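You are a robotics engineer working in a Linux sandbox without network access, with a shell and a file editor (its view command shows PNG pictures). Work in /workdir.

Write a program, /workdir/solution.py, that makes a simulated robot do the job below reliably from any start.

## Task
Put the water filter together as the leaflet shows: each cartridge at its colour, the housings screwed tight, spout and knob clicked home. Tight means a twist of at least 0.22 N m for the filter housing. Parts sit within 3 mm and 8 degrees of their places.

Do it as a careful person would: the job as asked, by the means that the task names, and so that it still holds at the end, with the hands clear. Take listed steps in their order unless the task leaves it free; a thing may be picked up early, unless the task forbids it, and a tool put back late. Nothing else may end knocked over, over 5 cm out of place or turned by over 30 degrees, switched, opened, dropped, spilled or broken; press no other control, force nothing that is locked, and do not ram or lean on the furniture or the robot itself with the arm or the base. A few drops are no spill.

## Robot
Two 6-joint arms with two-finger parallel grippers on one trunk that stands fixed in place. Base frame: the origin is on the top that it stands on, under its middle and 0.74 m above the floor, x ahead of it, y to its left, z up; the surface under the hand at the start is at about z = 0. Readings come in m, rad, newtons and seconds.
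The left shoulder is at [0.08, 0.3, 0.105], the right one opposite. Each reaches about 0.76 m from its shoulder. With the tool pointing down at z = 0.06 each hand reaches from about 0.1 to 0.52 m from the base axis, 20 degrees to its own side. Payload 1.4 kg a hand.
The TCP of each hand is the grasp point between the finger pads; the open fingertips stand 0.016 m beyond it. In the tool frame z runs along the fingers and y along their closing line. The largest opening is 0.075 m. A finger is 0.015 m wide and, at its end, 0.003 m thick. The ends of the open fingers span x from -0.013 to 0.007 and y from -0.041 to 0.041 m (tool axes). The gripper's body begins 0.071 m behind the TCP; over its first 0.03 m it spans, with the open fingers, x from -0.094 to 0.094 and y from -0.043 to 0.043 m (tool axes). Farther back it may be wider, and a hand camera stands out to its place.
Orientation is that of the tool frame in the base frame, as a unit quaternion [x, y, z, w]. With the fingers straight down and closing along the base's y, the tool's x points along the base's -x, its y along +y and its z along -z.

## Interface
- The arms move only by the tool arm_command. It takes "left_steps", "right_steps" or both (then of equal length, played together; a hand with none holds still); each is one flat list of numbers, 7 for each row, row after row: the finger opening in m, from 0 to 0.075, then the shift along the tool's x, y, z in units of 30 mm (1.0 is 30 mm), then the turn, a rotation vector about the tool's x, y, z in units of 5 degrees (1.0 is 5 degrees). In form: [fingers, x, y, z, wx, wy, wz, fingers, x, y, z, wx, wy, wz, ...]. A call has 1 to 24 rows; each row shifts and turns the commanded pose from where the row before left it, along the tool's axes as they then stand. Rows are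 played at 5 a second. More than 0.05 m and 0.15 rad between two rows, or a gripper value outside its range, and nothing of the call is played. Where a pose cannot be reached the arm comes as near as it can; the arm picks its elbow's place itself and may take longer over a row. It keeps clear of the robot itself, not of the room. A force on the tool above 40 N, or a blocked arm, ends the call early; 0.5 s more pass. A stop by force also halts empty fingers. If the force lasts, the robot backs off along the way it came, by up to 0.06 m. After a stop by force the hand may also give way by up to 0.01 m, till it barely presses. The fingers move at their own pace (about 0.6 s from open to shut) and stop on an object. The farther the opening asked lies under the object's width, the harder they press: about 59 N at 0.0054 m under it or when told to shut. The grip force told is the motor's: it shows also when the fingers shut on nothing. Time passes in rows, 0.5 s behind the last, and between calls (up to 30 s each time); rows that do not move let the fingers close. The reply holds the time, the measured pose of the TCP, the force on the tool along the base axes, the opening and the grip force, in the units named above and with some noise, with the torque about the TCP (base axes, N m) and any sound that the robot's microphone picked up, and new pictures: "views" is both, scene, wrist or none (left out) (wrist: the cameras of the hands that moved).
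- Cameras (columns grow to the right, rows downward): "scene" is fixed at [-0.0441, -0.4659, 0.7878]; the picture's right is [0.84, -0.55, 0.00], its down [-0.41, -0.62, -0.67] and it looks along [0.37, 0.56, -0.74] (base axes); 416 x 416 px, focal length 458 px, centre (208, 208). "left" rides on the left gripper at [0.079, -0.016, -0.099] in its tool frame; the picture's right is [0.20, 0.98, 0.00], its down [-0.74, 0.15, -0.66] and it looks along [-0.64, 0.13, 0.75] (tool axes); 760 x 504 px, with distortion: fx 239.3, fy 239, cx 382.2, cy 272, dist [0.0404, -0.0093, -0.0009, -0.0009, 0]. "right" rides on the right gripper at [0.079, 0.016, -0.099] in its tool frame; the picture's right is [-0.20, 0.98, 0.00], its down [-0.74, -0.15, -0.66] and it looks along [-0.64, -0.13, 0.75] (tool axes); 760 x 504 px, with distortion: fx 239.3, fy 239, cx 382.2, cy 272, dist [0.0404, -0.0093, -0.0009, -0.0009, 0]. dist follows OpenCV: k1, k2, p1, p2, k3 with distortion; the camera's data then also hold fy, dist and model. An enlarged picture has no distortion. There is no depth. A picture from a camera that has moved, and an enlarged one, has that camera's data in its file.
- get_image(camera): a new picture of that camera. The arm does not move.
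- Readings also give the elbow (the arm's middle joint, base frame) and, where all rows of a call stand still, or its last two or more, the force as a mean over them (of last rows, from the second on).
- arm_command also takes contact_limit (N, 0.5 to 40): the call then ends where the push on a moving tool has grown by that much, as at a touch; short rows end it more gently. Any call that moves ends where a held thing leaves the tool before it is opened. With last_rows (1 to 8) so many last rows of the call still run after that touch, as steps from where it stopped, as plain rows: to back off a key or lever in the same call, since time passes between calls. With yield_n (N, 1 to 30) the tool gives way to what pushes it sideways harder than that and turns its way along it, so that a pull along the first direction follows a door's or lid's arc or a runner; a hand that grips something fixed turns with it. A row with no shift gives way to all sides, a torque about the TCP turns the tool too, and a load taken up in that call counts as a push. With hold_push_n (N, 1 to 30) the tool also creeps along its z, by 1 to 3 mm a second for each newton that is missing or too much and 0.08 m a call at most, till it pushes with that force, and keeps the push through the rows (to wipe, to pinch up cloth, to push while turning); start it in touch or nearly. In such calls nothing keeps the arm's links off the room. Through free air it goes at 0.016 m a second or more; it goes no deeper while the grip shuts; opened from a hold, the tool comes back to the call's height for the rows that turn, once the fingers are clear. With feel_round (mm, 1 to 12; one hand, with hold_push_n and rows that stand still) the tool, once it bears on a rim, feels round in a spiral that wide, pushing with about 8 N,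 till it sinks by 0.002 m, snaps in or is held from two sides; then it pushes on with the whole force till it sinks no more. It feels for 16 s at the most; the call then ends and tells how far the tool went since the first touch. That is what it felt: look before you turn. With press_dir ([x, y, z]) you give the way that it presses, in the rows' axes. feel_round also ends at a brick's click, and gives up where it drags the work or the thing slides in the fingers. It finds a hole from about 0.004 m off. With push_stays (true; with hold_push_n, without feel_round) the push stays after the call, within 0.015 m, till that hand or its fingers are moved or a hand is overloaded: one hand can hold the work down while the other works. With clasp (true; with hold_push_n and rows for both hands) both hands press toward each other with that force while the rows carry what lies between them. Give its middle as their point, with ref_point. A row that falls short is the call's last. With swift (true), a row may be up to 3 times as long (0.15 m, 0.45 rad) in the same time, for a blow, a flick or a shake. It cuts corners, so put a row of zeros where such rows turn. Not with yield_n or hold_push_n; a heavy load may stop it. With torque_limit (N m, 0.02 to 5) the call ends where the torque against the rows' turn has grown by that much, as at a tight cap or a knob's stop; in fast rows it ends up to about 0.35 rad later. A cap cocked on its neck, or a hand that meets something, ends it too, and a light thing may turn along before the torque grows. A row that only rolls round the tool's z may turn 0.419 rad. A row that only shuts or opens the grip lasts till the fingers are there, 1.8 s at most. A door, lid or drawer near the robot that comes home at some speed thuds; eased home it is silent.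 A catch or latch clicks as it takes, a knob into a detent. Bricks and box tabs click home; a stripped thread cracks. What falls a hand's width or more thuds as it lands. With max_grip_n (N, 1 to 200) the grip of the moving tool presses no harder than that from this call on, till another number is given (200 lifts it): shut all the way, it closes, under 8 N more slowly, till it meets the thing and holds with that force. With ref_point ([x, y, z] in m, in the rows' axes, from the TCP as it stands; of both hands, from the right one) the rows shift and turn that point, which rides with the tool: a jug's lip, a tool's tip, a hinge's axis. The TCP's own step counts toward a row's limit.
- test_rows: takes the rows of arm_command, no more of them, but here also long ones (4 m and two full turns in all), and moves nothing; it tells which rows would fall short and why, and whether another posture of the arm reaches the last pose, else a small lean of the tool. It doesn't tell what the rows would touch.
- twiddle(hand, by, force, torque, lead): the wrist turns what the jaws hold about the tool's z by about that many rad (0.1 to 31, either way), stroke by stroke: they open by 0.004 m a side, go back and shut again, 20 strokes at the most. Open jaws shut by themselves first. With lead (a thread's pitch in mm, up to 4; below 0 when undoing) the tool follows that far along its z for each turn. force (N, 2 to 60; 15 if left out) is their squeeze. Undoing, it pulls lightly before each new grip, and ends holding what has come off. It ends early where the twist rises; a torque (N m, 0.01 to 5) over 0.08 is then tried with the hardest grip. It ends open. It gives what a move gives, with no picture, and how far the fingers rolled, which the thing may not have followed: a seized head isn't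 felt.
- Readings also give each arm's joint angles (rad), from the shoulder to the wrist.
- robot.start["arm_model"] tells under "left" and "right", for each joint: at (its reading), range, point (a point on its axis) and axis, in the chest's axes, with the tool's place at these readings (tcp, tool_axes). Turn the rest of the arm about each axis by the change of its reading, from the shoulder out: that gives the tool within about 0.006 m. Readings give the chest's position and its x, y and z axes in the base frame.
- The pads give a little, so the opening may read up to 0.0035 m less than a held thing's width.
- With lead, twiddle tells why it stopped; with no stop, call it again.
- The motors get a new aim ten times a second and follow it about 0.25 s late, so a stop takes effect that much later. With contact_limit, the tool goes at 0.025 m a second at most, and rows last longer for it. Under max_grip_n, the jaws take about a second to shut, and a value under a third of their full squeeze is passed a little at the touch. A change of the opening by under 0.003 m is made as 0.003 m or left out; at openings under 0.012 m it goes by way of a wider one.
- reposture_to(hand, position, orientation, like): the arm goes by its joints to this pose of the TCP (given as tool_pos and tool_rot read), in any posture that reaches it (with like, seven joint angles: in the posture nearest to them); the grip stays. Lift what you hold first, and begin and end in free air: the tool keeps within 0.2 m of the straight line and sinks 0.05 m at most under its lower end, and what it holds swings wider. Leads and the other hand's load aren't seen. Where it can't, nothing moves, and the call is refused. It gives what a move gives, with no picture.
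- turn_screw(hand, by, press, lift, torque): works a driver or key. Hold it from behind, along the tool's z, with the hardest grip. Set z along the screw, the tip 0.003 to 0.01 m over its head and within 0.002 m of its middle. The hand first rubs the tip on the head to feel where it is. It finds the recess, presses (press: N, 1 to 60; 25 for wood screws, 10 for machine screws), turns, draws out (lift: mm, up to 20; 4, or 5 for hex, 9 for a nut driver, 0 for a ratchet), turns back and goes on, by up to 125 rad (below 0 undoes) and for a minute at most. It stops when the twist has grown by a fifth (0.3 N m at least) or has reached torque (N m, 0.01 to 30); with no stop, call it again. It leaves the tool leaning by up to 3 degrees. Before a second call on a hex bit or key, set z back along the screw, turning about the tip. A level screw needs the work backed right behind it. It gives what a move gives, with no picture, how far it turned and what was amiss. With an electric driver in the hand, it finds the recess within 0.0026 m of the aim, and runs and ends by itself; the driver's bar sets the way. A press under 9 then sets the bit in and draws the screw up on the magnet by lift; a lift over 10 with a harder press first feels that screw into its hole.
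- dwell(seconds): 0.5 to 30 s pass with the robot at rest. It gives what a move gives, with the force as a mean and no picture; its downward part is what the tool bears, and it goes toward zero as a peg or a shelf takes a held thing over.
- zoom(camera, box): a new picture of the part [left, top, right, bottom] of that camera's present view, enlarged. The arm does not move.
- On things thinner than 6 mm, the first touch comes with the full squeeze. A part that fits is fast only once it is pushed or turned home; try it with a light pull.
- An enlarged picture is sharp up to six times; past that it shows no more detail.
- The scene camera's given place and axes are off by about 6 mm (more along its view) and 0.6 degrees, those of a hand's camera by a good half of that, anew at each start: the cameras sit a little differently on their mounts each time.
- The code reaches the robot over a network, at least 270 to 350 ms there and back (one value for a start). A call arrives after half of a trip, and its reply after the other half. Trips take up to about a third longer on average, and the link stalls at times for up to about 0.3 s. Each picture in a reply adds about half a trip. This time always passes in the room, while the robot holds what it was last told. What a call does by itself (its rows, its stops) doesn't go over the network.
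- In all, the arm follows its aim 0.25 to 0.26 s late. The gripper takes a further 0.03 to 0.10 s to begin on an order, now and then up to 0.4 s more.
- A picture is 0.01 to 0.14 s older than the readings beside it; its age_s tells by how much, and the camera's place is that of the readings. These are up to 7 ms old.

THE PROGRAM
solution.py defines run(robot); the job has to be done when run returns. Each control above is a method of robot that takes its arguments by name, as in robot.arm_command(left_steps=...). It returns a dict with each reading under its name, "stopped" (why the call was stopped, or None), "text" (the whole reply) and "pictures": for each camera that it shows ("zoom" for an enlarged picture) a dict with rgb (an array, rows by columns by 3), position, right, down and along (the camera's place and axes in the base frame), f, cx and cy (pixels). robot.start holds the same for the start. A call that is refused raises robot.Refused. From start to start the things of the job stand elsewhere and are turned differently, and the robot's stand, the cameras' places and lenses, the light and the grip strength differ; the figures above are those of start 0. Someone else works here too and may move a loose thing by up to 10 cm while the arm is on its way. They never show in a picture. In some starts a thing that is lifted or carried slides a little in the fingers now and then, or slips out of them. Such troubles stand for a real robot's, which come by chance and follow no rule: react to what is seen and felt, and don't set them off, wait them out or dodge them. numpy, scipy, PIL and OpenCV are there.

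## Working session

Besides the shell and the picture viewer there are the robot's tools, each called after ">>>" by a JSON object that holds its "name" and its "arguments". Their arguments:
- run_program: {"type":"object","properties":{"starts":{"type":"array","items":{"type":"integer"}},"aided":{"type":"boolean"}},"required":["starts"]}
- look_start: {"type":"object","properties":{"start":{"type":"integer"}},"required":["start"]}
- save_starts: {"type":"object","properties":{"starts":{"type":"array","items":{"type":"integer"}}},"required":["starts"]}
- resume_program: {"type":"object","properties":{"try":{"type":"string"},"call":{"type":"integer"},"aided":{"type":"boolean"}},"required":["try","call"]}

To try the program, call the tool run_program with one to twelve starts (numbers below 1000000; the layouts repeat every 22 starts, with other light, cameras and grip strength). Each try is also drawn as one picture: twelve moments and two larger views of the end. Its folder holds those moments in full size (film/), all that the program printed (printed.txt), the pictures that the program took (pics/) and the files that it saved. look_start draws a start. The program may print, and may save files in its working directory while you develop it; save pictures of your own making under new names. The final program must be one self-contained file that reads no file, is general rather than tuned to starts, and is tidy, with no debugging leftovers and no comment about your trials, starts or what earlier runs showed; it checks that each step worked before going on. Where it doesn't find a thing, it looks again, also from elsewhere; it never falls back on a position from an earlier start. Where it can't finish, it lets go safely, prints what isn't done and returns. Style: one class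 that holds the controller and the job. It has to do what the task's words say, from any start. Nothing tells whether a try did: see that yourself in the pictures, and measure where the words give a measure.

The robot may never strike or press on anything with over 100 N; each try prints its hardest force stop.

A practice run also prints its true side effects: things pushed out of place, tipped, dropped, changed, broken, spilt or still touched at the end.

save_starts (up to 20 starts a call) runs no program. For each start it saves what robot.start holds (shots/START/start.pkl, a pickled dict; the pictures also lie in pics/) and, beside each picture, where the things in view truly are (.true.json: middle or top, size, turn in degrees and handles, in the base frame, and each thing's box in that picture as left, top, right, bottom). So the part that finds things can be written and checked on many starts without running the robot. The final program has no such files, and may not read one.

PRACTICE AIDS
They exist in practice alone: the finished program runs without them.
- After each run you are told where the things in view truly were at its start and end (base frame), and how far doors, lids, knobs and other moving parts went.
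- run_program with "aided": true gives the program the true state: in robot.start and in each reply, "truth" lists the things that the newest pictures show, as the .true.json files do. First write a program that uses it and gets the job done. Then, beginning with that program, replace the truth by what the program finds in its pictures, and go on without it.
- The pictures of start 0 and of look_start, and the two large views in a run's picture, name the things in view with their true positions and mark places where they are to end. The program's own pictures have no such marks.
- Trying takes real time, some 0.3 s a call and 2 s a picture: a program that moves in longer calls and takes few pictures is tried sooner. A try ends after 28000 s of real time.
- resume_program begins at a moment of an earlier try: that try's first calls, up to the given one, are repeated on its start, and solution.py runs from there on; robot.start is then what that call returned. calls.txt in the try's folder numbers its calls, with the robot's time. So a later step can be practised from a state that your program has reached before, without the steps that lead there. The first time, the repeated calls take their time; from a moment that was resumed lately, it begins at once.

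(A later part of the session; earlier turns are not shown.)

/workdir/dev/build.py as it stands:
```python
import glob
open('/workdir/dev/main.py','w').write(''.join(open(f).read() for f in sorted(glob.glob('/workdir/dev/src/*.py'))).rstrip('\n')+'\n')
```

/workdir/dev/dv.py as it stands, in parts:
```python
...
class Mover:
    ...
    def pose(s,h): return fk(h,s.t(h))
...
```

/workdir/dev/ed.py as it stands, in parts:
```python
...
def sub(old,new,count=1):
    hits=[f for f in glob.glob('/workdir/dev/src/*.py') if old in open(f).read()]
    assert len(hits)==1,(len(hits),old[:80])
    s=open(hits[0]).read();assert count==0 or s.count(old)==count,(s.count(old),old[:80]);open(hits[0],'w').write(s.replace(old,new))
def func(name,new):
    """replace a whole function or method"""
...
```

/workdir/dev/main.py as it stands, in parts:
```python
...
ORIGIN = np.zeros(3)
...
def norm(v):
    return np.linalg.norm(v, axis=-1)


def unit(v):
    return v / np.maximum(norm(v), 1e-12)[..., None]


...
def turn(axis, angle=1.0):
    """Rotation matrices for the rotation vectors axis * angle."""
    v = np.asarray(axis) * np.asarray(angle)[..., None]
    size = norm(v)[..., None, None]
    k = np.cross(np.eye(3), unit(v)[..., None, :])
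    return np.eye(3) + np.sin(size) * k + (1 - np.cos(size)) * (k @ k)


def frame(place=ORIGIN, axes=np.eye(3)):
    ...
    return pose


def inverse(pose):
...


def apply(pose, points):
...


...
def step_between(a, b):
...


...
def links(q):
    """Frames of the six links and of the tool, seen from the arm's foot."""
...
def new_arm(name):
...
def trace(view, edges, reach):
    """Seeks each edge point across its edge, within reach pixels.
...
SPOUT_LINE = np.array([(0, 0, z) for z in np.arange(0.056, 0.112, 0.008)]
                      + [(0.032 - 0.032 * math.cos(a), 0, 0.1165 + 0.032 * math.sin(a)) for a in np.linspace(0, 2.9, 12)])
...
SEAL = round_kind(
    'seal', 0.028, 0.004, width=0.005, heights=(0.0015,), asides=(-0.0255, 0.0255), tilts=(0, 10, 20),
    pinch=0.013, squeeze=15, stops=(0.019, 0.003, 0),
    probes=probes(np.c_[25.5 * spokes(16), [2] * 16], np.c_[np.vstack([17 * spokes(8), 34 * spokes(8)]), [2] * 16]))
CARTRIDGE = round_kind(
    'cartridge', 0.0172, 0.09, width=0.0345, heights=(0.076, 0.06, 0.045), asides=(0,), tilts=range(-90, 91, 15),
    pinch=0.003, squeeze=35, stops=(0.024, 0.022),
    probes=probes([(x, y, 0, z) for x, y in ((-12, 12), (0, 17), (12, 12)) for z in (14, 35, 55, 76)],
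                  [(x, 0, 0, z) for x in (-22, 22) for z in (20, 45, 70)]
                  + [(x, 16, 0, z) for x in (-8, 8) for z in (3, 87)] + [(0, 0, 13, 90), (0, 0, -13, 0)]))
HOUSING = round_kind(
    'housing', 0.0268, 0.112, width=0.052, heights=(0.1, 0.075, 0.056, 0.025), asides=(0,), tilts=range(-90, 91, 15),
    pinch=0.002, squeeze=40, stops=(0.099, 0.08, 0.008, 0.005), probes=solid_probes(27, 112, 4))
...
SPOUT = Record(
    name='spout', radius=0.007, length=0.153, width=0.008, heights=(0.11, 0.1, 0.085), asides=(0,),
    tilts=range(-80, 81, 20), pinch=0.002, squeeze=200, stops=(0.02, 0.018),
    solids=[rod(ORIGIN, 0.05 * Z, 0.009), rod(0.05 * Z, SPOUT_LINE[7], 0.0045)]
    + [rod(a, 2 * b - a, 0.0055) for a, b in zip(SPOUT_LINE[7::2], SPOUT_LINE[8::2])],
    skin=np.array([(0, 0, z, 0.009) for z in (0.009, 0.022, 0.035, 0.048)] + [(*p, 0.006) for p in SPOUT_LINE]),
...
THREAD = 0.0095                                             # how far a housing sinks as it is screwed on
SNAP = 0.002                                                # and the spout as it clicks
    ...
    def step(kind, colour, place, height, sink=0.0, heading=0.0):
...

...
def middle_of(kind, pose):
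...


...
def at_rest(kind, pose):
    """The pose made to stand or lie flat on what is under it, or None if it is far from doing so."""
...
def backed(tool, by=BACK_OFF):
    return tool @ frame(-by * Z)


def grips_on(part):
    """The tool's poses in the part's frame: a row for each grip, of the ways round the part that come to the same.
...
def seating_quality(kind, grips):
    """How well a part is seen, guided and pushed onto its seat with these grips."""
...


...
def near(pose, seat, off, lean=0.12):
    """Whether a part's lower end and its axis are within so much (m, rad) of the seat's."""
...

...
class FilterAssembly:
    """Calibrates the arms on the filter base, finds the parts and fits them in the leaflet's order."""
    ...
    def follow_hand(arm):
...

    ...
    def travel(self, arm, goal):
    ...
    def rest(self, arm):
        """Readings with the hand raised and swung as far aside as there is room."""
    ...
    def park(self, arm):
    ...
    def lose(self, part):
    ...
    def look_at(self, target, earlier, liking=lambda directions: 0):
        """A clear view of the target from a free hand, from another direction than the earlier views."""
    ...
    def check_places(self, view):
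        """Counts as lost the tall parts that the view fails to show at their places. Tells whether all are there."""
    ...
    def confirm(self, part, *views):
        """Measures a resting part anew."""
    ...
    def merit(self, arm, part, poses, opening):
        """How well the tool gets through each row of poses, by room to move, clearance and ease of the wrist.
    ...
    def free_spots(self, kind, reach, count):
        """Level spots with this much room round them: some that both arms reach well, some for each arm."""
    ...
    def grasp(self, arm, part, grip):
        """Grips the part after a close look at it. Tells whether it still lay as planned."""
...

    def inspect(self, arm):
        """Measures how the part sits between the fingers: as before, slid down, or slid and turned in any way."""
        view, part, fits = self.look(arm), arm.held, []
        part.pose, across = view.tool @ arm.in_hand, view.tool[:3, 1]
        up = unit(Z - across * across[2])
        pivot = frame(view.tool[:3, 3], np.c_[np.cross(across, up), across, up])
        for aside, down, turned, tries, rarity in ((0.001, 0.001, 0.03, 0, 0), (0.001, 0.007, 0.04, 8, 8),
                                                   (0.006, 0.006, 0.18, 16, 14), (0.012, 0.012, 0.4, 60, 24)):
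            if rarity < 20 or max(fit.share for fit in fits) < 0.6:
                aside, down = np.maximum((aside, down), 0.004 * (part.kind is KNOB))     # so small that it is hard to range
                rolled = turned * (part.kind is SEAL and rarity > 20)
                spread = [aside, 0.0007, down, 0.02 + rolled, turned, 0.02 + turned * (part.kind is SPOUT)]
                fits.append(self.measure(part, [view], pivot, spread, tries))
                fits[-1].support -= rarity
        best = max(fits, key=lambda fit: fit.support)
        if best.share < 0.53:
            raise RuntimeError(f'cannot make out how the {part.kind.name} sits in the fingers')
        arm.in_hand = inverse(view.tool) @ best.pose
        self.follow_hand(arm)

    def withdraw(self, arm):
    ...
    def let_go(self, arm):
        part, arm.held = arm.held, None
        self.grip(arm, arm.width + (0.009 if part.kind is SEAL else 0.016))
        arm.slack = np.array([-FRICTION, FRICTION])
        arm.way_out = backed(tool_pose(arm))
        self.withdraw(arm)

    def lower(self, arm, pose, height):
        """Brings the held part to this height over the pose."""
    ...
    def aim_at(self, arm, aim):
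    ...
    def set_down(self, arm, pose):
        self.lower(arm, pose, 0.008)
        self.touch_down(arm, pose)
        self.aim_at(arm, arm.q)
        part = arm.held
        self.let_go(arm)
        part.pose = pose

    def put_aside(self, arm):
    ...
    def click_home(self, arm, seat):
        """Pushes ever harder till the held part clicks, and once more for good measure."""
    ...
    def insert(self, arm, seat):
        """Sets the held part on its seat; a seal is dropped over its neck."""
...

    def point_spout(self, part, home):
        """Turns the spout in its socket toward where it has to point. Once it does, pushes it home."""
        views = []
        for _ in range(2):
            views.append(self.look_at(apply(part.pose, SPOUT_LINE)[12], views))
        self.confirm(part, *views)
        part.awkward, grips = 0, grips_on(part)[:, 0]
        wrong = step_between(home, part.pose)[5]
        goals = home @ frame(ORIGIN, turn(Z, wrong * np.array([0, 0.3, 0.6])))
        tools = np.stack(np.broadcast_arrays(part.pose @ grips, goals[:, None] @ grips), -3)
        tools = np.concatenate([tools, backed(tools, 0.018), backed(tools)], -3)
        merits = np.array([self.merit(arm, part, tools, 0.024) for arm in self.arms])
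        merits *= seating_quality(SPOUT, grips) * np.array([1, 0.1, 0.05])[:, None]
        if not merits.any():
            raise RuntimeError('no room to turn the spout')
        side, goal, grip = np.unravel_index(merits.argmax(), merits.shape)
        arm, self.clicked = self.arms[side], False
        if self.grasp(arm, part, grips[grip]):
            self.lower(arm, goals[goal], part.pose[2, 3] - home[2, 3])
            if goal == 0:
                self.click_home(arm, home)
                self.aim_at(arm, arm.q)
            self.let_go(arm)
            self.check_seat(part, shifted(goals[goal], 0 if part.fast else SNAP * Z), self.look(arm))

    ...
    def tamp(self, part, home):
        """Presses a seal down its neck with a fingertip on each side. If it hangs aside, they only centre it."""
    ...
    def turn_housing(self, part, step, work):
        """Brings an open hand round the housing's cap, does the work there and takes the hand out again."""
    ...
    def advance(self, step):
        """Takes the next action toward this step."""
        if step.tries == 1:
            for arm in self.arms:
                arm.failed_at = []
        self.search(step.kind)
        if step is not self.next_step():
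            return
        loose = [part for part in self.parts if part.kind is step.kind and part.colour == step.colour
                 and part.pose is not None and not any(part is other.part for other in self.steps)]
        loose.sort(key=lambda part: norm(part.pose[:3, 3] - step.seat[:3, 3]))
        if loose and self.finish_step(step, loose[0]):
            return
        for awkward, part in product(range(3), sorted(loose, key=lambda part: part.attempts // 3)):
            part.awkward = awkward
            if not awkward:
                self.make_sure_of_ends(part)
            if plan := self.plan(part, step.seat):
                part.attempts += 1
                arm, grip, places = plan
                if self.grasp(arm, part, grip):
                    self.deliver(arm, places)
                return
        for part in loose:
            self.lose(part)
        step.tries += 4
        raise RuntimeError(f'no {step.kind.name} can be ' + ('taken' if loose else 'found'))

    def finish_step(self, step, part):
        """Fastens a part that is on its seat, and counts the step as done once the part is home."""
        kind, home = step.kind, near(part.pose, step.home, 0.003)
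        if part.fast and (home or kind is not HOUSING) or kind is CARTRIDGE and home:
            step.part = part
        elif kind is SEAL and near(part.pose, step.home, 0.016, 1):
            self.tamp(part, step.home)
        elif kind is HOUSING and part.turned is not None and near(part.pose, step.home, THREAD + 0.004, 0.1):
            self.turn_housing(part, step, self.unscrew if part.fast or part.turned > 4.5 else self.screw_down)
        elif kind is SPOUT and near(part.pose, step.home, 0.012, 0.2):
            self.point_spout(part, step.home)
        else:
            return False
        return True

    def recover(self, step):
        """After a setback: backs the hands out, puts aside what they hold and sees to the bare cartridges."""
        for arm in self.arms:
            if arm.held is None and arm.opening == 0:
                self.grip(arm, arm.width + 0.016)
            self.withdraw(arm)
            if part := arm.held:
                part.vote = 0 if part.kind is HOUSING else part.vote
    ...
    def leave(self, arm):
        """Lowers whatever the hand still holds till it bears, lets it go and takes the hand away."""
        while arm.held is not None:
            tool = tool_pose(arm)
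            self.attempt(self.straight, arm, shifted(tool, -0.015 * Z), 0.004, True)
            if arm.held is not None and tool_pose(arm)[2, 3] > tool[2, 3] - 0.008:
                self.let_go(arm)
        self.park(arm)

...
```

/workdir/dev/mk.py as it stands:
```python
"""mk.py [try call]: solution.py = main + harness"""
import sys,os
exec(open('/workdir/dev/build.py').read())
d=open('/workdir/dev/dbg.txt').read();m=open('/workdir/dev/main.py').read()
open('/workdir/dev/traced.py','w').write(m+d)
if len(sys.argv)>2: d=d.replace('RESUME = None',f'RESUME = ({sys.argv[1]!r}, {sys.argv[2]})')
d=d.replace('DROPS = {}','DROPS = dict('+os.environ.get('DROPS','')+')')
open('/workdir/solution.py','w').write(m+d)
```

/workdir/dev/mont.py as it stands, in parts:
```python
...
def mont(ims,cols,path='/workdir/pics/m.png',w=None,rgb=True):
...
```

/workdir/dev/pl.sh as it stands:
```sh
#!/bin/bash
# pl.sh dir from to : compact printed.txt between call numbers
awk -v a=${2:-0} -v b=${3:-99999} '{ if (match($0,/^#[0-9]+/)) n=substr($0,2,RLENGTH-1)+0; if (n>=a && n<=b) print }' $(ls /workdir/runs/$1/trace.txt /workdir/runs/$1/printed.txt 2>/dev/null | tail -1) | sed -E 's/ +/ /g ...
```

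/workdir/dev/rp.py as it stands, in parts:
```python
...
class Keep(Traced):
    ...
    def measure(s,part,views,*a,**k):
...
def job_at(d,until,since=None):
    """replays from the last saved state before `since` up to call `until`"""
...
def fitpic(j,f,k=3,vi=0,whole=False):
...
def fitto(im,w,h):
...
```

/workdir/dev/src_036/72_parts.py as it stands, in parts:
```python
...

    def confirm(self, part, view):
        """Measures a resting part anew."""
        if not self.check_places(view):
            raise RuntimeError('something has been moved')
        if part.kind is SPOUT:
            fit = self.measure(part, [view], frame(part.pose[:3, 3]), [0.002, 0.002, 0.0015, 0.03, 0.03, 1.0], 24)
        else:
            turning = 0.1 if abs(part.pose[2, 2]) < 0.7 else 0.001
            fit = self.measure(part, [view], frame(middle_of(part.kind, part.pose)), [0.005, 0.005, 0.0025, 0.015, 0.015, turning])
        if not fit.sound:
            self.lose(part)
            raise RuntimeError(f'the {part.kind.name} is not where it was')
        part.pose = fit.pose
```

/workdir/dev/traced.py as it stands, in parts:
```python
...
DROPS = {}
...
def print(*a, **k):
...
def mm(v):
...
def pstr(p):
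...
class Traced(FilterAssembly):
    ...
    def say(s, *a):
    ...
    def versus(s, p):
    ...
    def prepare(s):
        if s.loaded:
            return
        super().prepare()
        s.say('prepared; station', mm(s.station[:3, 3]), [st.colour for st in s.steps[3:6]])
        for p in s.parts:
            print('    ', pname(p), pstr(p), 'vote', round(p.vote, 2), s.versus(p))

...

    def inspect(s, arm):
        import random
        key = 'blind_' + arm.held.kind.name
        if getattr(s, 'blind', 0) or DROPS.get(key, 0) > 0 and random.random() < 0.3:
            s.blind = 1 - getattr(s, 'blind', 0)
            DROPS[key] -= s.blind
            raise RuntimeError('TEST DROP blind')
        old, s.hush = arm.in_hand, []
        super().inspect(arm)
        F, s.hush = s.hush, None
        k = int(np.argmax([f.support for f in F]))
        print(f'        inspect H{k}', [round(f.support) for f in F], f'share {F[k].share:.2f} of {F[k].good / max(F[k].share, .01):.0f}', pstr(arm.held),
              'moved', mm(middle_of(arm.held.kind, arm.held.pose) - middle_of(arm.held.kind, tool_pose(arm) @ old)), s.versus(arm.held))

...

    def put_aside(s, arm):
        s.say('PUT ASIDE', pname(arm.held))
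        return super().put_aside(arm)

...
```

```bash
cd /workdir/dev; for d in 043_start10 043_start15 043_start16 043_start17 043_start18 043_start19 044_start23 044_start24 044_start28 044_start33 044_start39 050_start39 050_start47 050_start52 050_start57; do echo == $d; N=400 ./pl.sh $d | grep -E "spout n|take chrome|inspect.*yaw|CLICK" | sed -E 's/ax \[[^]]*\]//; s/moved \[[^]]*\]//' | awk '/press/{next} {print}' | tail -7 | cut -c1-130; done
```

```text
== 043_start10
 inspect H0 [58, 51, 45] 0.79 of 68 [20.7 -139.2 75.6]   yaw -89.4/-89.0 ERR [1.3 2.7 0.9] tilt 0.7/0
 inspect H0 [72, 64, 50] 0.90 of 68 [19.6 -137.8 67.9]   yaw -89.7/-90.0 ERR [1.7 2.1 1.9] tilt 0.1/1
 chrome spout n1 92 0.88 1.15/0.60 [20.5 -138.1 48.3]   yaw -89.9/-90.0 ERR [0.1 2. 1.7] tilt 0.9/0
 chrome spout n2 154 0.79 1.96/1.20 [20.3 -137.2 47.3]   yaw -90.3/-90.0 ERR [-0.6 1.7 0.2] tilt 0.2/0
#795 1750s take chrome spout [20.3 -137.2 47.3]  right tilt 40 at [0.5 -0. 112.2]
 chrome spout n1 93 0.88 1.15/0.60 [20.6 -136.8 47.1]   yaw -89.9/-90.0 ERR [0.1 2.9 0.4] tilt 0.7/0
 chrome spout n1 84 0.81 1.02/0.60 [20.2 -137.8 47.5]   yaw -90.2/-90.0 ERR [0.8 1.2 1.5] tilt 0.5/0
== 043_start15
 chrome spout n1 87 0.84 1.09/0.60 [20.3 -137.8 48.6]   yaw -90.6/-91.0 ERR [0.4 0.5 1.7] tilt 0.3/0
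 chrome spout n2 163 0.74 1.75/1.20 [20.9 -136.9 44.9]   yaw -90.0/-91.0 ERR [1. 2.2 -1.7] tilt 0.8/0
#745 1632s take chrome spout [20.9 -136.9 44.9]  right tilt 40 at [0.5 -0. 112.2]
 chrome spout n1 86 0.83 1.07/0.60 [20.5 -136.2 46.7]   yaw -90.1/-91.0 ERR [0.8 2.7 0. ] tilt 0.7/0
 chrome spout n1 82 0.78 0.96/0.60 [20.1 -138.2 43.9]   yaw -90.5/-91.0 ERR [1. 6.4 0.1] tilt 4.8/0
 chrome spout n1 56 0.69 0.78/0.60 [19.9 -137.1 39.9]   yaw -91.4/-91.0 ERR [1.6 -3.1 -7.7] tilt 3.4/0
 chrome spout n1 64 0.79 0.98/0.60 [19.6 -138.8 41.5]   yaw -90.4/-91.0 ERR [-0.3 0.3 -4.1] tilt 0.8/0
== 043_start16
 chrome spout n1 81 0.77 0.94/0.60 [18.8 -138. 48.6]   yaw -90.5/-89.0 ERR [-1.8 -0.9 1.3] tilt 0.8/0
 chrome spout n2 131 0.76 1.83/1.20 [17.6 -138.2 48.3]   yaw -89.2/-89.0 ERR [-1.9 -0.2 1.3] tilt 0.8/0
#727 1624s take chrome spout [17.6 -138.2 48.3]  left tilt 20 at [0.3 0. 87.2]
 chrome spout n1 69 0.80 1.00/0.60 [18.5 -138.3 47.8]   yaw -88.8/-89.0 ERR [-1.1 -1.7 0.2] tilt 1.2/0
 chrome spout n1 65 0.78 0.97/0.60 [18.9 -138.1 48.6]   yaw -91.7/-91.0 ERR [-1.9 0.4 2.8] tilt 0.3/0
 chrome spout n1 39 0.66 0.72/0.60 [19.8 -137.4 41.5]   yaw -91.9/-91.0 ERR [-2.8 -1.6 -5.4] tilt 2.0/0
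 chrome spout n1 94 0.79 0.98/0.60 [21.1 -138. 43.5]   yaw -92.1/-91.0 ERR [2.2 -1.3 -3. ] tilt 1.8/0
== 043_start17
 chrome spout n15 143 0.19 -1.98/2.24 UNSOUND [6.8 -287.4 20.4]   
 chrome spout n15 955 0.70 12.04/9.00 [150.2 -160. 12.2]   
 chrome spout n15 347 0.22 -2.37/9.00 UNSOUND [22.5 -139.3 48.9]   
== 043_start18
 inspect H0 [59, 51, 42] 0.86 of 69 [19.7 -137.7 74.7]   yaw -89.9/-90.0 ERR [2.2 -0.2 1.9] tilt 0.5/0
 inspect H0 [70, 60, 55] 0.91 of 69 [19.7 -138.4 67.4]   yaw -89.9/-90.0 ERR [1.7 -0.3 2.4] tilt 0.0/0
 chrome spout n1 83 0.77 0.94/0.60 [19.7 -137.9 47.9]   yaw -89.7/-90.0 ERR [0.8 1.9 1.5] tilt 1.2/0
 chrome spout n2 126 0.67 1.47/1.20 [19.5 -138.2 47.3]   yaw -90.8/-90.0 ERR [0.3 -0.4 0.3] tilt 0.2/0
#758 1740s take chrome spout [19.5 -138.2 47.3]  left tilt 20 at [0.3 0. 87.2]
 chrome spout n1 74 0.81 1.03/0.60 [18.4 -138.4 47.8]   yaw -91.3/-90.0 ERR [-0.6 -1.6 0.4] tilt 1.0/0
 chrome spout n1 69 0.79 0.99/0.60 [19. -138.2 46.7]   yaw -88.2/-89.0 ERR [0.2 -2. 0. ] tilt 1.3/0
== 043_start19
 inspect H0 [63, 63, 57] 0.91 of 66 [20.4 -137.3 79.4]   yaw -88.0/-91.0 ERR [3. 1.1 1.6] tilt 0.4/1
 inspect H0 [57, 53, 45] 0.86 of 66 [21.2 -138.6 68.1]   yaw -90.4/-93.0 ERR [3.4 1.8 2.2] tilt 0.4/0
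 chrome spout n1 83 0.77 0.94/0.60 [19.9 -137.8 48.6]   yaw -93.0/-93.0 ERR [0.6 0.1 1.2] tilt 0.8/0
 chrome spout n2 120 0.86 2.23/1.20 [19.8 -137.6 49. ]   yaw -92.8/-93.0 ERR [0.4 0.4 1.6] tilt 0.7/0
#760 1705s take chrome spout [19.8 -137.6 49. ]  right tilt 20 at [-0.3 0. 102.2]
 chrome spout n1 95 0.88 1.16/0.60 [20. -137.4 48. ]   yaw -92.6/-93.0 ERR [0.8 0.8 0.6] tilt 0.7/0
 chrome spout n1 88 0.81 1.03/0.60 [20.1 -137.5 47.3]   yaw -90.6/-90.0 ERR [0.9 0.4 0.9] tilt 0.8/0
== 044_start23
 inspect H0 [67, 59, 56] 0.87 of 68 [20.6 -141.4 102.4]   yaw -90.2/-91.0 ERR [1.5 2.3 1. ] tilt 1.2/1
 inspect H0 [72, 65, 60] 0.88 of 69 [20.5 -137.4 67.2]   yaw -89.4/-91.0 ERR [1.4 3.8 1.3] tilt 0.4/0
 chrome spout n1 83 0.79 0.98/0.60 [19.7 -137.7 48.1]   yaw -90.7/-91.0 ERR [1.4 1.4 1.5] tilt 0.8/0
 chrome spout n2 145 0.77 1.89/1.20 [19.8 -137.6 47.8]   yaw -91.1/-91.0 ERR [1.4 0. 0.7] tilt 0.3/0
#984 2516s take chrome spout [19.8 -137.6 47.8]  right tilt 40 at [0.5 -0. 112.2]
 chrome spout n1 89 0.86 1.11/0.60 [19.8 -137. 48.1]   yaw -90.9/-91.0 ERR [1.5 1.1 1.1] tilt 0.1/0
 chrome spout n1 82 0.82 1.04/0.60 [19.5 -137.8 47.7]   yaw -89.6/-90.0 ERR [0.9 -0.3 1.5] tilt 0.4/0
== 044_start24
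 inspect H0 [64, 57, 53] 0.86 of 65 [20.1 -141.6 99.6]   yaw -90.2/-91.0 ERR [2.3 0.6 0. ] tilt 0.9/1
 inspect H0 [70, 63, 57] 0.92 of 65 [20.7 -138.6 68.2]   yaw -90.4/-90.0 ERR [1.5 1.1 0.4] tilt 0.5/0
 chrome spout n1 88 0.84 1.08/0.60 [20. -137.8 48.8]   yaw -90.4/-90.0 ERR [1.1 0.5 1.5] tilt 0.5/0
 chrome spout n2 165 0.80 2.00/1.20 [20.2 -137.4 47.6]   yaw -89.7/-90.0 ERR [1.3 0.9 0.3] tilt 0.5/0
#845 2008s take chrome spout [20.2 -137.4 47.6]  left tilt 20 at [0.3 0. 87.2]
 chrome spout n1 67 0.83 1.05/0.60 [19.1 -137.8 48.8]   yaw -90.3/-90.0 ERR [0.4 -0.4 1.2] tilt 1.2/0
 chrome spout n1 63 0.81 1.02/0.60 [19.9 -138.1 46. ]   yaw -85.2/-90.0 ERR [2.9 -2.4 -0.9] tilt 1.8/0
== 044_start28
 inspect H0 [66, 60, 56] 0.87 of 69 [20.2 -138.5 102. ]   yaw -89.9/-90.0 ERR [0.1 1.8 1.1] tilt 0.2/0
 inspect H0 [73, 67, 62] 0.90 of 68 [21.2 -139.2 68.1]   yaw -90.4/-90.0 ERR [0.5 1.3 1.3] tilt 0.5/0
 chrome spout n1 90 0.87 1.13/0.60 [20. -137.7 48.2]   yaw -89.4/-90.0 ERR [1.3 2.6 1.7] tilt 1.0/0
 chrome spout n2 135 0.81 2.05/1.20 [19.6 -137.6 47.4]   yaw -91.6/-90.0 ERR [0.8 0.9 0.2] tilt 0.8/0
#906 2073s take chrome spout [19.6 -137.6 47.4]  right tilt 40 at [0.5 -0. 112.2]
 chrome spout n1 89 0.86 1.11/0.60 [20. -137.1 47.8]   yaw -89.9/-90.0 ERR [1.4 2.1 0.9] tilt 0.4/0
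 chrome spout n1 86 0.83 1.05/0.60 [19.8 -137.6 47.9]   yaw -89.9/-90.0 ERR [0.2 -0.3 1.6] tilt 0.6/0
== 044_start33
 inspect H0 [61, 56, 57] 0.84 of 70 [16.5 -139.5 99.3]   yaw -89.7/-88.0 ERR [-0.7 3.4 1.6] tilt 0.8/1
 inspect H0 [62, 57, 49] 0.86 of 70 [18.7 -138.6 65.4]   yaw -89.9/-88.0 ERR [-0.7 3.2 1.6] tilt 0.7/0
 chrome spout n1 90 0.83 1.05/0.60 [19.9 -137.8 47.7]   yaw -88.1/-88.0 ERR [0.2 3. 1.3] tilt 1.3/0
 chrome spout n2 157 0.72 1.68/1.20 [20. -136.8 45.9]   yaw -88.3/-88.0 ERR [0.2 2.5 -0.9] tilt 0.3/0
#1012 2398s take chrome spout [20. -136.8 45.9]  left tilt 20 at [0.3 0. 87.2]
 chrome spout n1 64 0.83 1.06/0.60 [18.9 -137.7 47.3]   yaw -87.3/-88.0 ERR [-0.4 -1.3 -0.7] tilt 1.9/0
 chrome spout n1 58 0.72 0.83/0.60 [19.7 -138.1 46.3]   yaw -86.9/-91.0 ERR [1.5 -1.9 -0.4] tilt 1.4/0
== 044_start39
 chrome spout n15 382 0.52 -3.13/5.53 UNSOUND [118.1 743. 10.1]   
 chrome spout n15 715 0.62 9.72/9.00 [150.7 -158.4 12.5]   
 chrome spout n15 335 0.22 -2.51/9.00 UNSOUND [21.3 -138.4 49.1]   
== 050_start39
 chrome spout n1 71 0.68 0.77/0.60 [20.8 -138.3 47.8]   yaw -118.7/-119.0 ERR [2.4 2. 1.4] tilt 1.3/0
 chrome spout n2 164 0.79 1.97/1.20 [20.1 -136.3 46.8]   yaw -119.4/-119.0 ERR [0.4 1.4 -0.6] tilt 0.8/0
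#1102 2699s take chrome spout [20.1 -136.3 46.8]  right tilt 20 at [-0.3 0. 102.2]
 chrome spout n1 75 0.72 0.84/0.60 [20.6 -136.6 46.6]   yaw -119.5/-119.0 ERR [1.8 1.8 -0.4] tilt 0.4/0
 chrome spout n1 77 0.75 0.90/0.60 [19.2 -137.6 48.3]   yaw -90.3/-90.0 ERR [0.6 0.6 2. ] tilt 0.7/0
 chrome spout n1 67 0.68 0.77/0.60 [19.3 -138.1 42.8]   yaw -89.4/-90.0 ERR [1.8 1. -3.2] tilt 0.9/0
 chrome spout n1 62 0.53 0.47/0.60 [19.4 -137.9 41.8]   yaw -90.9/-90.0 ERR [-2.8 3.3 -3.4] tilt 2.5/0
== 050_start47
 inspect H0 [32, 26, 18] 0.67 of 69 [19.9 -139.4 102.3]   yaw -118.4/-118.0 ERR [1.6 1.4 1.5] tilt 0.4/0
 inspect H0 [49, 42, 34] 0.74 of 69 [20.2 -139.3 67.7]   yaw -118.7/-118.0 ERR [1.5 0.6 1.8] tilt 0.3/0
 chrome spout n1 71 0.67 0.74/0.60 [19.5 -137.5 49.2]   yaw -115.6/-118.0 ERR [2.2 -0.4 1.9] tilt 0.6/0
 chrome spout n2 123 0.72 1.66/1.20 [19.7 -136.9 46.9]   yaw -118.1/-118.0 ERR [1.2 1.8 0.1] tilt 0.3/0
#1085 2756s take chrome spout [19.7 -136.9 46.9]  right tilt 20 at [-0.3 0. 102.2]
 chrome spout n1 89 0.82 1.05/0.60 [20.2 -136.6 46.8]   yaw -118.5/-118.0 ERR [1.6 1.3 -0.3] tilt 0.5/0
 chrome spout n1 84 0.80 1.00/0.60 [19.8 -137.7 47.2]   yaw -89.6/-90.0 ERR [0.1 0. 1.2] tilt 0.2/0
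== 050_start52
 inspect H0 [68, 60, 54] 0.90 of 67 [20. -139. 99.]   yaw -89.8/-90.0 ERR [0.6 2.2 0.4] tilt 1.0/1
 inspect H0 [67, 60, 55] 0.93 of 67 [21.6 -138.1 66.5]   yaw -90.1/-90.0 ERR [0.7 2.1 1.6] tilt 0.2/0
 chrome spout n1 103 0.94 1.29/0.60 [19.9 -137.6 48. ]   yaw -90.2/-90.0 ERR [1.3 2. 1.3] tilt 0.6/0
 chrome spout n2 153 0.82 2.07/1.20 [19.8 -137.2 46.8]   yaw -89.5/-90.0 ERR [0.9 1.8 -0.2] tilt 0.1/0
#995 2484s take chrome spout [19.8 -137.2 46.8]  left tilt 20 at [0.3 0. 87.2]
 chrome spout n1 65 0.78 0.97/0.60 [18.2 -137.8 48.5]   yaw -90.4/-90.0 ERR [-0.7 -0.1 1.1] tilt 0.9/0
 chrome spout n1 64 0.76 0.92/0.60 [19.2 -138.1 46. ]   yaw -83.2/-90.0 ERR [2.2 -2.4 -0.9] tilt 1.8/0
== 050_start57
 inspect H2 [25, 32, 33] 0.79 of 61 [21.7 -135.1 99.9]   yaw -86.2/-96.0 ERR [3.2 0.6 3.8] tilt 2.5/2
 inspect H0 [34, 29, 26] 0.74 of 61 [18.2 -138.1 67.5]   yaw -90.1/-100.0 ERR [3.1 1.1 3.6] tilt 0.8/1
 chrome spout n1 73 0.74 0.89/0.60 [19.6 -138.8 48.1]   yaw -89.7/-99.0 ERR [9.7 -1.5 0.7] tilt 3.6/0
 chrome spout n2 116 0.65 1.41/1.20 [20.2 -137.9 46.7]   yaw -93.1/-99.0 ERR [2.8 0.1 -0.3] tilt 0.6/0
#1139 2802s take chrome spout [20.2 -137.9 46.7]  left tilt 40 at [-5.5 -3.2 94.1]
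 chrome spout n1 62 0.67 0.75/0.60 [19.6 -138.8 47.5]   yaw -93.3/-99.0 ERR [4.7 -3.9 -0.7] tilt 2.7/0
 chrome spout n1 65 0.68 0.75/0.60 [19.2 -138.2 47.2]   yaw -81.0/-72.0 ERR [-2.8 -2.3 0.6] tilt 1.5/0
```

```bash
cd /workdir/dev; cat > a.py <<'E'
from rp import *
j=job_at('050_start57',1140,1134)
f=[f for f in j.fits if len(f.views)==2][0]
part=f.part
for v in f.views: print('dir',unit(v.pose[:3,3]-apply(f.fit.pose,SPOUT_LINE)[12]),norm(v.pose[:3,3]-apply(f.fit.pose,SPOUT_LINE)[12]))
ims=[fitto(fitpic(j,f,4,i),700,700) for i in (0,1)]
for yaw in (-85,-90,-93,-96,-99,-102,-105):
    part.pose=frame((0.02,-0.138,0.047),turn(Z,math.radians(yaw)))
    g=FilterAssembly.measure(j,part,f.views,frame(part.pose[:3,3]),[0.001,0.001,0.002,0.03,0.03,0.15],0)
    print(yaw,g.good,round(g.share,2),round(g.support),mm(g.pose[:3,3]),mm(g.pose[:3,2]),math.degrees(math.atan2(g.pose[1,0],g.pose[0,0])))
mont(ims,2)
E
python a.py | tail -9
```

```text
dir [-0.3603 -0.2213  0.9062] 0.1813262746240231
dir [-0.1004 -0.6057  0.7893] 0.23487806966479316
-85 127 0.7 85 [  20.6 -137.6   46.2] [-16.   -5.3 999.9] -86.99517126700383
-90 127 0.71 85 [  20.5 -137.6   46.4] [-14.5  -7.6 999.9] -87.33130130014851
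-93 120 0.67 68 [  20.6 -137.8   45.1] [-13.3   8.9 999.9] -91.0693074062379
-96 145 0.81 125 [  20.2 -138.5   46.6] [ -6.6  21.2 999.8] -96.96304408242067
-99 144 0.81 122 [  20.2 -138.6   46.6] [ -6.9  21.7 999.7] -96.90073909650327
-102 114 0.62 53 [  20.3 -138.3   45.1] [ -4.4  35.7 999.4] -99.33040237479545
-105 114 0.64 73 [  20.1 -138.2   48.1] [  -8.     0.9 1000. ] -104.89313277204629
```

View /workdir/pics/m.png

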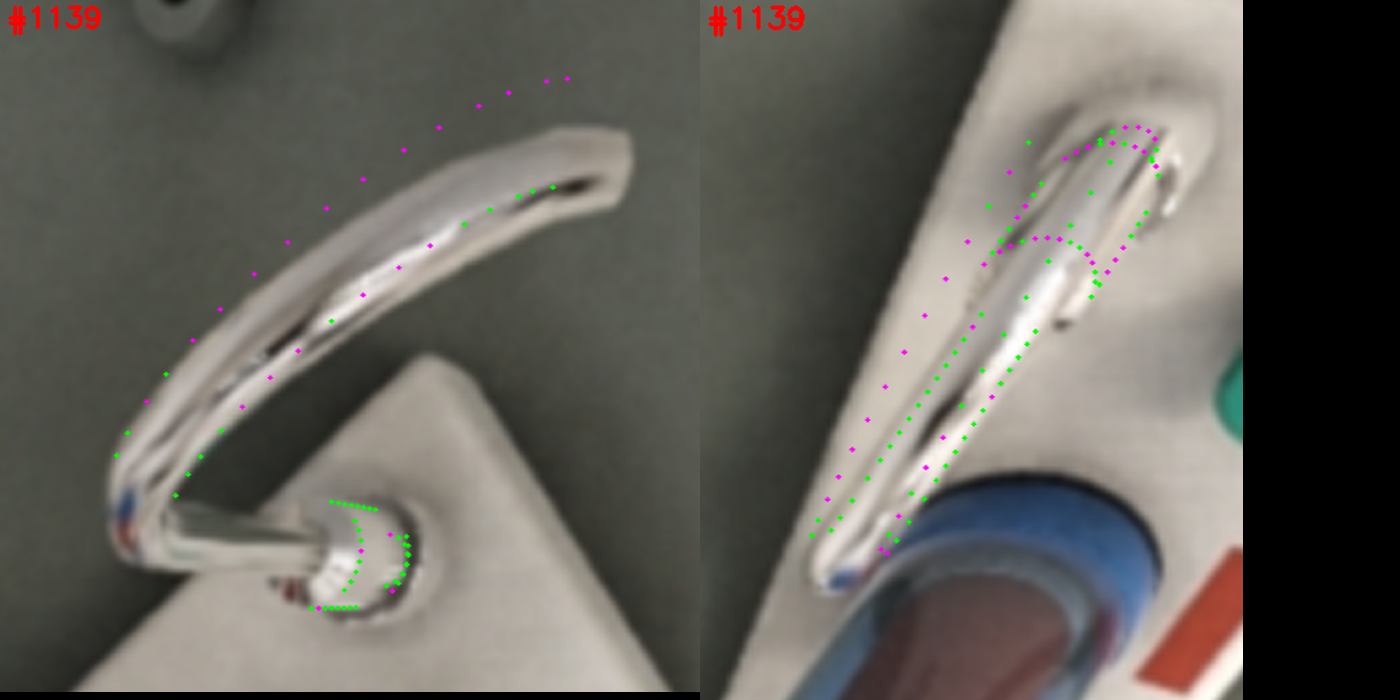

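```bash
cd /workdir/dev; N=400 ./pl.sh 050_start39 1060 1085 | grep -n "PUT\|blind" ; cat > a.py <<'E'
from rp import *
import re
n=[int(l.split()[0][1:]) for l in open('/workdir/runs/050_start39/trace.txt') if 'PUT ASIDE chrome' in l][0]
j=job_at('050_start39',n)
arm=[a for a in j.arms if a.held][0]
part=arm.held
print(norm(part.kind.skin[:, :3]).max() / 2 + 0.01, j.free_spots(part.kind, norm(part.kind.skin[:, :3]).max() / 2 + 0.01, 1))
print(j.free_spots(part.kind, 0.06, 1))
E
python a.py | tail -3
```

```text
8:Setback: TEST DROP blind.
10:Setback: TEST DROP blind.
11:#1074 2638s PUT ASIDE chrome spout
        inspect H0 [55, 48, 41] share 0.79 of 67 [ 146.9 -159.9   36.4] ax [ 17. -66. 998.] moved [0.2 0.3 0.4] yaw -89.5/-90.0 ERR [1.5 2.  0.3] tilt 3.9/3
0.08640719578469831 []
[array([-0.168, -0.042,  0.   ]), array([-0.168, -0.246,  0.   ]), array([-0.072,  0.426,  0.   ]), array([ 0.036, -0.27 ,  0.01 ])]
```

```bash
cd /workdir/dev; cat ed.py; cat > e.py <<'E'
from ed import *
sub("norm(part.kind.skin[:, :3]).max() / 2 + 0.01, 1)", "min(part.kind.length / 2 + part.kind.radius, 0.06), 1)")
sub("""        if loose and self.finish_step(step, loose[0]):
            return
""","""        if loose and near(loose[0].pose, step.seat, 0.04, 1):
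            loose = loose[:1]
            if self.finish_step(step, loose[0]):
                return
""")
sub('''    def inspect(self, arm):
''','''    def inspect(self, arm, needed=True):
''')
sub("""        if best.share < 0.53:
            raise RuntimeError(f'cannot make out how the {part.kind.name} sits in the fingers')
        arm.in_hand = inverse(view.tool) @ best.pose
        self.follow_hand(arm)
""","""        if best.share > 0.53:
            arm.in_hand = inverse(view.tool) @ best.pose
        elif needed:
            raise RuntimeError(f'cannot make out how the {part.kind.name} sits in the fingers')
        self.follow_hand(arm)
""")
sub("""        self.withdraw(arm)
        self.inspect(arm)
        for _ in range(4):""","""        self.withdraw(arm)
        self.inspect(arm, needed=False)
        for _ in range(4):""")
func('confirm','''    def confirm(self, part, view):
        """Measures a resting part anew."""
        if not self.check_places(view):
            raise RuntimeError('something has been moved')
        if part.kind is SPOUT and part.pose[2, 2] > 0.9:
            fit = self.measure(part, [view], frame(part.pose[:3, 3]), [0.001, 0.001, 0.002, 0.03, 0.03, 0.02], 16)
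        else:
            turning = 0.1 if abs(part.pose[2, 2]) < 0.7 else 0.001
            lean = 0.05 if at_rest(part.kind, part.pose) is None else 0.015
            fit = self.measure(part, [view], frame(middle_of(part.kind, part.pose)), [0.005, 0.005, 0.0025, lean, lean, turning])
        if not fit.sound:
            self.lose(part)
            raise RuntimeError(f'the {part.kind.name} is not where it was')
        part.pose = fit.pose
''')
func('point_spout','''    def measure_spout(self, part, home):
        """Measures from two sides which way the spout points in its socket. Tells whether it was made out.

        Its glints hold on to a fit that starts more than a few degrees off, so many headings are tried.
        """
        views, fits, before = [], [], part.pose
        for _ in range(2):
            views.append(self.look_at(apply(before, SPOUT_LINE)[12], views, lambda directions: directions[:, 2]))
        for heading in step_between(home, before)[5] + np.arange(-0.6, 0.61, 0.03):
            part.pose = home @ frame(SNAP / 2 * Z, turn(Z, heading))
            fits.append(self.measure(part, views, frame(part.pose[:3, 3]), [0.001, 0.001, 0.002, 0.02, 0.02, 0.1]))
        best = max(fits, key=lambda fit: fit.support)
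        part.pose = best.pose if best.sound else before
        return best.sound

    def point_spout(self, part, home):
        """Turns the spout in its socket toward where it has to point. Once it does, pushes it home."""
        part.awkward, wrong = 0, step_between(home, part.pose)[5]
        grips, goals = grips_on(part)[:, 0], home @ frame(ORIGIN, turn(Z, wrong * np.array([0, 0.3, 0.6])))
        tools = np.stack(np.broadcast_arrays(part.pose @ grips, goals[:, None] @ grips), -3)
        tools = np.concatenate([tools, backed(tools, 0.018), backed(tools)], -3)
        merits = np.array([self.merit(arm, part, tools, 0.024) for arm in self.arms])
        merits *= seating_quality(SPOUT, grips) * np.array([1, 0.1, 0.05])[:, None]
        if not merits.any():
            raise RuntimeError('no room to turn the spout')
        side, goal, grip = np.unravel_index(merits.argmax(), merits.shape)
        arm, self.clicked = self.arms[side], False
        if self.grasp(arm, part, grips[grip]):
            self.lower(arm, goals[goal], part.pose[2, 3] - home[2, 3])
            if goal == 0 and not part.fast:
                self.click_home(arm, home)
                self.aim_at(arm, arm.q)
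            self.let_go(arm)
            part.pose = goals[goal]
''')
func('finish_step','''    def finish_step(self, step, part):
        """Fastens a part that is on its seat, and counts the step as done once the part is home."""
        kind, home = step.kind, near(part.pose, step.home, 0.003)
        if kind is SPOUT and near(part.pose, step.home, 0.012, 0.2):
            seen = self.measure_spout(part, step.home)
            if part.fast and (abs(step_between(step.home, part.pose)[5]) < 0.06 or part.turned):
                step.part = part
            elif seen:
                part.turned = int(part.fast)
                self.point_spout(part, step.home)
            else:
                self.lose(part)
        elif part.fast and (home or kind is not HOUSING) or kind is CARTRIDGE and home:
            step.part = part
        elif kind is SEAL and near(part.pose, step.home, 0.016, 1):
            self.tamp(part, step.home)
        elif kind is HOUSING and part.turned is not None and near(part.pose, step.home, THREAD + 0.004, 0.1):
            self.turn_housing(part, step, self.unscrew if part.fast or part.turned > 4.5 else self.screw_down)
        else:
            return False
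        return True
''')
sub("""                self.let_go(arm)
        self.park(arm)
""","""                self.let_go(arm)
        self.travel(arm, np.r_[-0.25 * arm.side, self.rest(arm)[1:]])
""")
E
python e.py; python - <<'E'
d=open('/workdir/dev/dbg.txt').read()
d=d.replace("def inspect(s, arm):","def inspect(s, arm, needed=True):").replace("super().inspect(arm)","super().inspect(arm, needed)")
d=d.replace("""        if getattr(s, 'blind', 0) or DROPS.get(key, 0) > 0 and random.random() < 0.3:""","""        if needed and (getattr(s, 'blind', 0) or DROPS.get(key, 0) > 0 and random.random() < 0.3):""")
d=d.replace("""    def put_aside(s, arm):""","""    def measure_spout(s, part, home):
        s.hush = []
        ok = super().measure_spout(part, home)
        F, s.hush = sorted(s.hush, key=lambda f: -f.support), None
        s.say('  spout', ok, 'fast' * part.fast, [(round(math.degrees(step_between(home, f.pose)[5]), 1), round(f.support)) for f in F[:12:2]], round(F[0].share, 2), pstr(part), s.versus(part))
        return ok

    def point_spout(s, part, home):
        return super().point_spout(part, home @ frame(ORIGIN, turn(Z, DROPS.get('swivel', 0) * (not part.fast))))

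    def put_aside(s, arm):""")
d=d.replace("""        s.say('prepared; station'""","""        s.steps = s.steps[DROPS.get('first', 0):]
        s.say('prepared; station'""")
open('/workdir/dev/dbg.txt','w').write(d)
E
DROPS="first=10,swivel=0.3,blind_spout=1" python mk.py; python -c "import traced"; python - <<'E'
import sys; sys.path.insert(0,'/workdir/dev')
from main import *
a=new_arm('right')
for sw in (-0.7,0.25):
    q=np.array([sw,-0.4,-0.3,1.3,0,0]);T=a.foot@links(q)[6];print(T[:3,3],(T@a.mount)[:3,3],(T@a.mount)[:3,2])
E
```

```text
import glob
def sub(old,new,count=1):
    hits=[f for f in glob.glob('/workdir/dev/src/*.py') if old in open(f).read()]
    assert len(hits)==1,(len(hits),old[:80])
    s=open(hits[0]).read();assert count==0 or s.count(old)==count,(s.count(old),old[:80]);open(hits[0],'w').write(s.replace(old,new))
def func(name,new):
    """replace a whole function or method"""
    import re
    for f in glob.glob('/workdir/dev/src/*.py'):
        s=open(f).read();m=re.search(r'^( *)(@staticmethod\n *)?def '+name+r'\(',s,re.M)
        if m:
            ind=len(m.group(1));lines=s[m.start():].split('\n');i=2 if m.group(2) else 1
            while i<len(lines) and (not lines[i].strip() or len(lines[i])-len(lines[i].lstrip())>ind): i+=1
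            while not lines[i-1].strip(): i-=1
            rest='\n'.join(lines[i:])
            open(f,'w').write(s[:m.start()]+(new.strip('\n')+'\n'+rest if new.strip() else rest.lstrip('\n')));return
    raise KeyError(name)
import atexit;atexit.register(lambda:exec(open('/workdir/dev/build.py').read()))
[ 0.24311141 -0.45423262  0.37988561] [ 0.15700113 -0.36039134  0.3705837 ] [ 0.66799136 -0.73677477  0.10464452]
[ 0.29196801 -0.24076884  0.37988561] [ 0.16554717 -0.2562264   0.3705837 ] [0.9878633  0.1147851  0.10464452]
```

```bash
cd /workdir/dev; python - <<'E'
import sys; sys.path.insert(0,'/workdir/dev')
from main import *
a=new_arm('right')
for q in ([0.25,-0.25,-0.05,1.45,0,0],[0.3,-0.3,-0.2,1.45,0,0],[0.3,-0.2,-0.3,1.45,0,0],[0.3,-0.4,-0.15,1.45,0,0]):
    q=np.array(q);T=a.foot@links(q)[6];print(q,T[:3,3].round(3),(T@a.mount)[:3,3].round(3),(T@a.mount)[:3,2].round(2))
E
```

```text
[ 0.25 -0.25 -0.05  1.45  0.    0.  ] [ 0.282 -0.243  0.253] [ 0.169 -0.255  0.311] [ 0.9   0.09 -0.43]
[ 0.3  -0.3  -0.2   1.45  0.    0.  ] [ 0.282 -0.231  0.306] [ 0.161 -0.252  0.341] [ 0.96  0.16 -0.24]
[ 0.3  -0.2  -0.3   1.45  0.    0.  ] [ 0.306 -0.224  0.313] [ 0.185 -0.244  0.347] [ 0.96  0.16 -0.24]
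[ 0.3  -0.4  -0.15  1.45  0.    0.  ] [ 0.26  -0.238  0.312] [ 0.138 -0.259  0.34 ] [ 0.97  0.16 -0.19]
```

```bash
cd /workdir/dev; cat > e.py <<'E'
from ed import *
sub("""        self.travel(arm, np.r_[-0.25 * arm.side, self.rest(arm)[1:]])
""","""        self.travel(arm, np.array([-0.3 * arm.side, -0.3, -0.1, 1.45, 0, 0]))
""")
sub("lets it go and takes the hand away.","lets it go and raises the hand well clear.")
E
python e.py; DROPS="first=10,swivel=0.3,blind_spout=1" python mk.py; python -c "import traced"
```

```text
(no output)
```

>>> {"name": "run_program", "arguments": {"starts": [57,59], "aided": true}}

```text
start 57: the program ran to its end; ended at 535 s after 175 calls; force stops 0; side effects: none; picture: runs/051_start57/film.png
truly, at the start (base frame, m): housing seal middle [0.415, 0.29, 0.021], turned -90.0 degrees; sediment cartridge middle [0.265, 0.32, 0.055], turned 105.0 degrees; housing seal middle [0.415, 0.198, 0.021], turned -90.0 degrees; carbon cartridge middle [0.33, 0.37, 0.055], turned -90.0 degrees; housing seal middle [0.415, 0.106, 0.021], turned -90.0 degrees; ceramic cartridge middle [0.116, 0.424, 0.018], turned -102.0 degrees; filter housing middle [0.246, -0.155, 0.037], turned -142.0 degrees; filter housing middle [0.2, -0.255, 0.037], turned 56.0 degrees; filter housing middle [0.356, -0.231, 0.037], turned -82.0 degrees; filter spout middle [0.43, -0.098, 0.087], turned -90.0 degrees; flow knob middle [0.452, 0.045, 0.021], turned 38.0 degrees; grey filter board middle [0.355, 0.095, 0.014], turned -90.0 degrees; water filter base middle [0.28, 0.095, 0.046], turned -90.0 degrees; leaflet middle [0.649, 0.095, 0.133], turned -90.0 degrees
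truly, at the end (base frame, m): housing seal middle [0.415, 0.29, 0.021], turned -90.0 degrees; sediment cartridge middle [0.265, 0.32, 0.055], turned 105.0 degrees; housing seal middle [0.415, 0.198, 0.021], turned -90.0 degrees; carbon cartridge middle [0.33, 0.37, 0.055], turned -90.0 degrees; housing seal middle [0.415, 0.106, 0.021], turned -90.0 degrees; ceramic cartridge middle [0.116, 0.424, 0.018], turned -102.0 degrees; filter housing middle [0.246, -0.155, 0.037], turned -142.0 degrees; filter housing middle [0.2, -0.255, 0.037], turned 56.0 degrees; filter housing middle [0.356, -0.231, 0.037], turned -82.0 degrees; filter spout middle [0.308, -0.071, 0.125], turned -75.0 degrees; flow knob middle [0.452, 0.045, 0.021], turned 38.0 degrees; water filter base middle [0.28, 0.095, 0.046], turned -90.0 degrees; grey filter board middle [0.355, 0.095, 0.014], turned -90.0 degrees; leaflet middle [0.649, 0.095, 0.133], turned -90.0 degrees
The filter is put together.

start 59: the program ran to its end; ended at 387 s after 134 calls; force stops 0; side effects: none; picture: runs/051_start59/film.png
truly, at the start (base frame, m): housing seal middle [0.365, 0.24, 0.021], turned -90.0 degrees; sediment cartridge middle [0.173, 0.278, 0.055], turned -78.0 degrees; housing seal middle [0.365, 0.148, 0.021], turned -90.0 degrees; carbon cartridge middle [0.291, 0.294, 0.055], turned 112.0 degrees; housing seal middle [0.365, 0.056, 0.021], turned -90.0 degrees; ceramic cartridge middle [0.167, 0.473, 0.017], turned 176.0 degrees; filter housing middle [0.195, -0.18, 0.066], turned -90.0 degrees; filter housing middle [0.189, -0.312, 0.037], turned -176.0 degrees; filter housing middle [0.3, -0.234, 0.066], turned -100.0 degrees; filter spout middle [0.38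, -0.149, 0.087], turned -90.0 degrees; flow knob middle [0.43, 0.022, 0.021], turned 12.0 degrees; grey filter board middle [0.305, 0.045, 0.014], turned -90.0 degrees; water filter base middle [0.23, 0.045, 0.046], turned -90.0 degrees; leaflet middle [0.584, 0.022, 0.133], turned -90.0 degrees
truly, at the end (base frame, m): housing seal middle [0.365, 0.24, 0.021], turned -90.0 degrees; sediment cartridge middle [0.173, 0.278, 0.055], turned -78.0 degrees; housing seal middle [0.365, 0.148, 0.021], turned -90.0 degrees; carbon cartridge middle [0.291, 0.294, 0.055], turned 112.0 degrees; housing seal middle [0.365, 0.056, 0.021], turned -90.0 degrees; ceramic cartridge middle [0.167, 0.473, 0.017], turned 176.0 degrees; filter housing middle [0.195, -0.18, 0.066], turned -90.0 degrees; filter housing middle [0.189, -0.312, 0.037], turned -176.0 degrees; filter housing middle [0.3, -0.234, 0.066], turned -100.0 degrees; filter spout middle [0.259, -0.12, 0.125], turned -72.0 degrees; flow knob middle [0.43, 0.022, 0.021], turned 12.0 degrees; water filter base middle [0.23, 0.045, 0.046], turned -90.0 degrees; grey filter board middle [0.305, 0.045, 0.014], turned -90.0 degrees; leaflet middle [0.584, 0.022, 0.133], turned -90.0 degrees
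The filter is put together.
```

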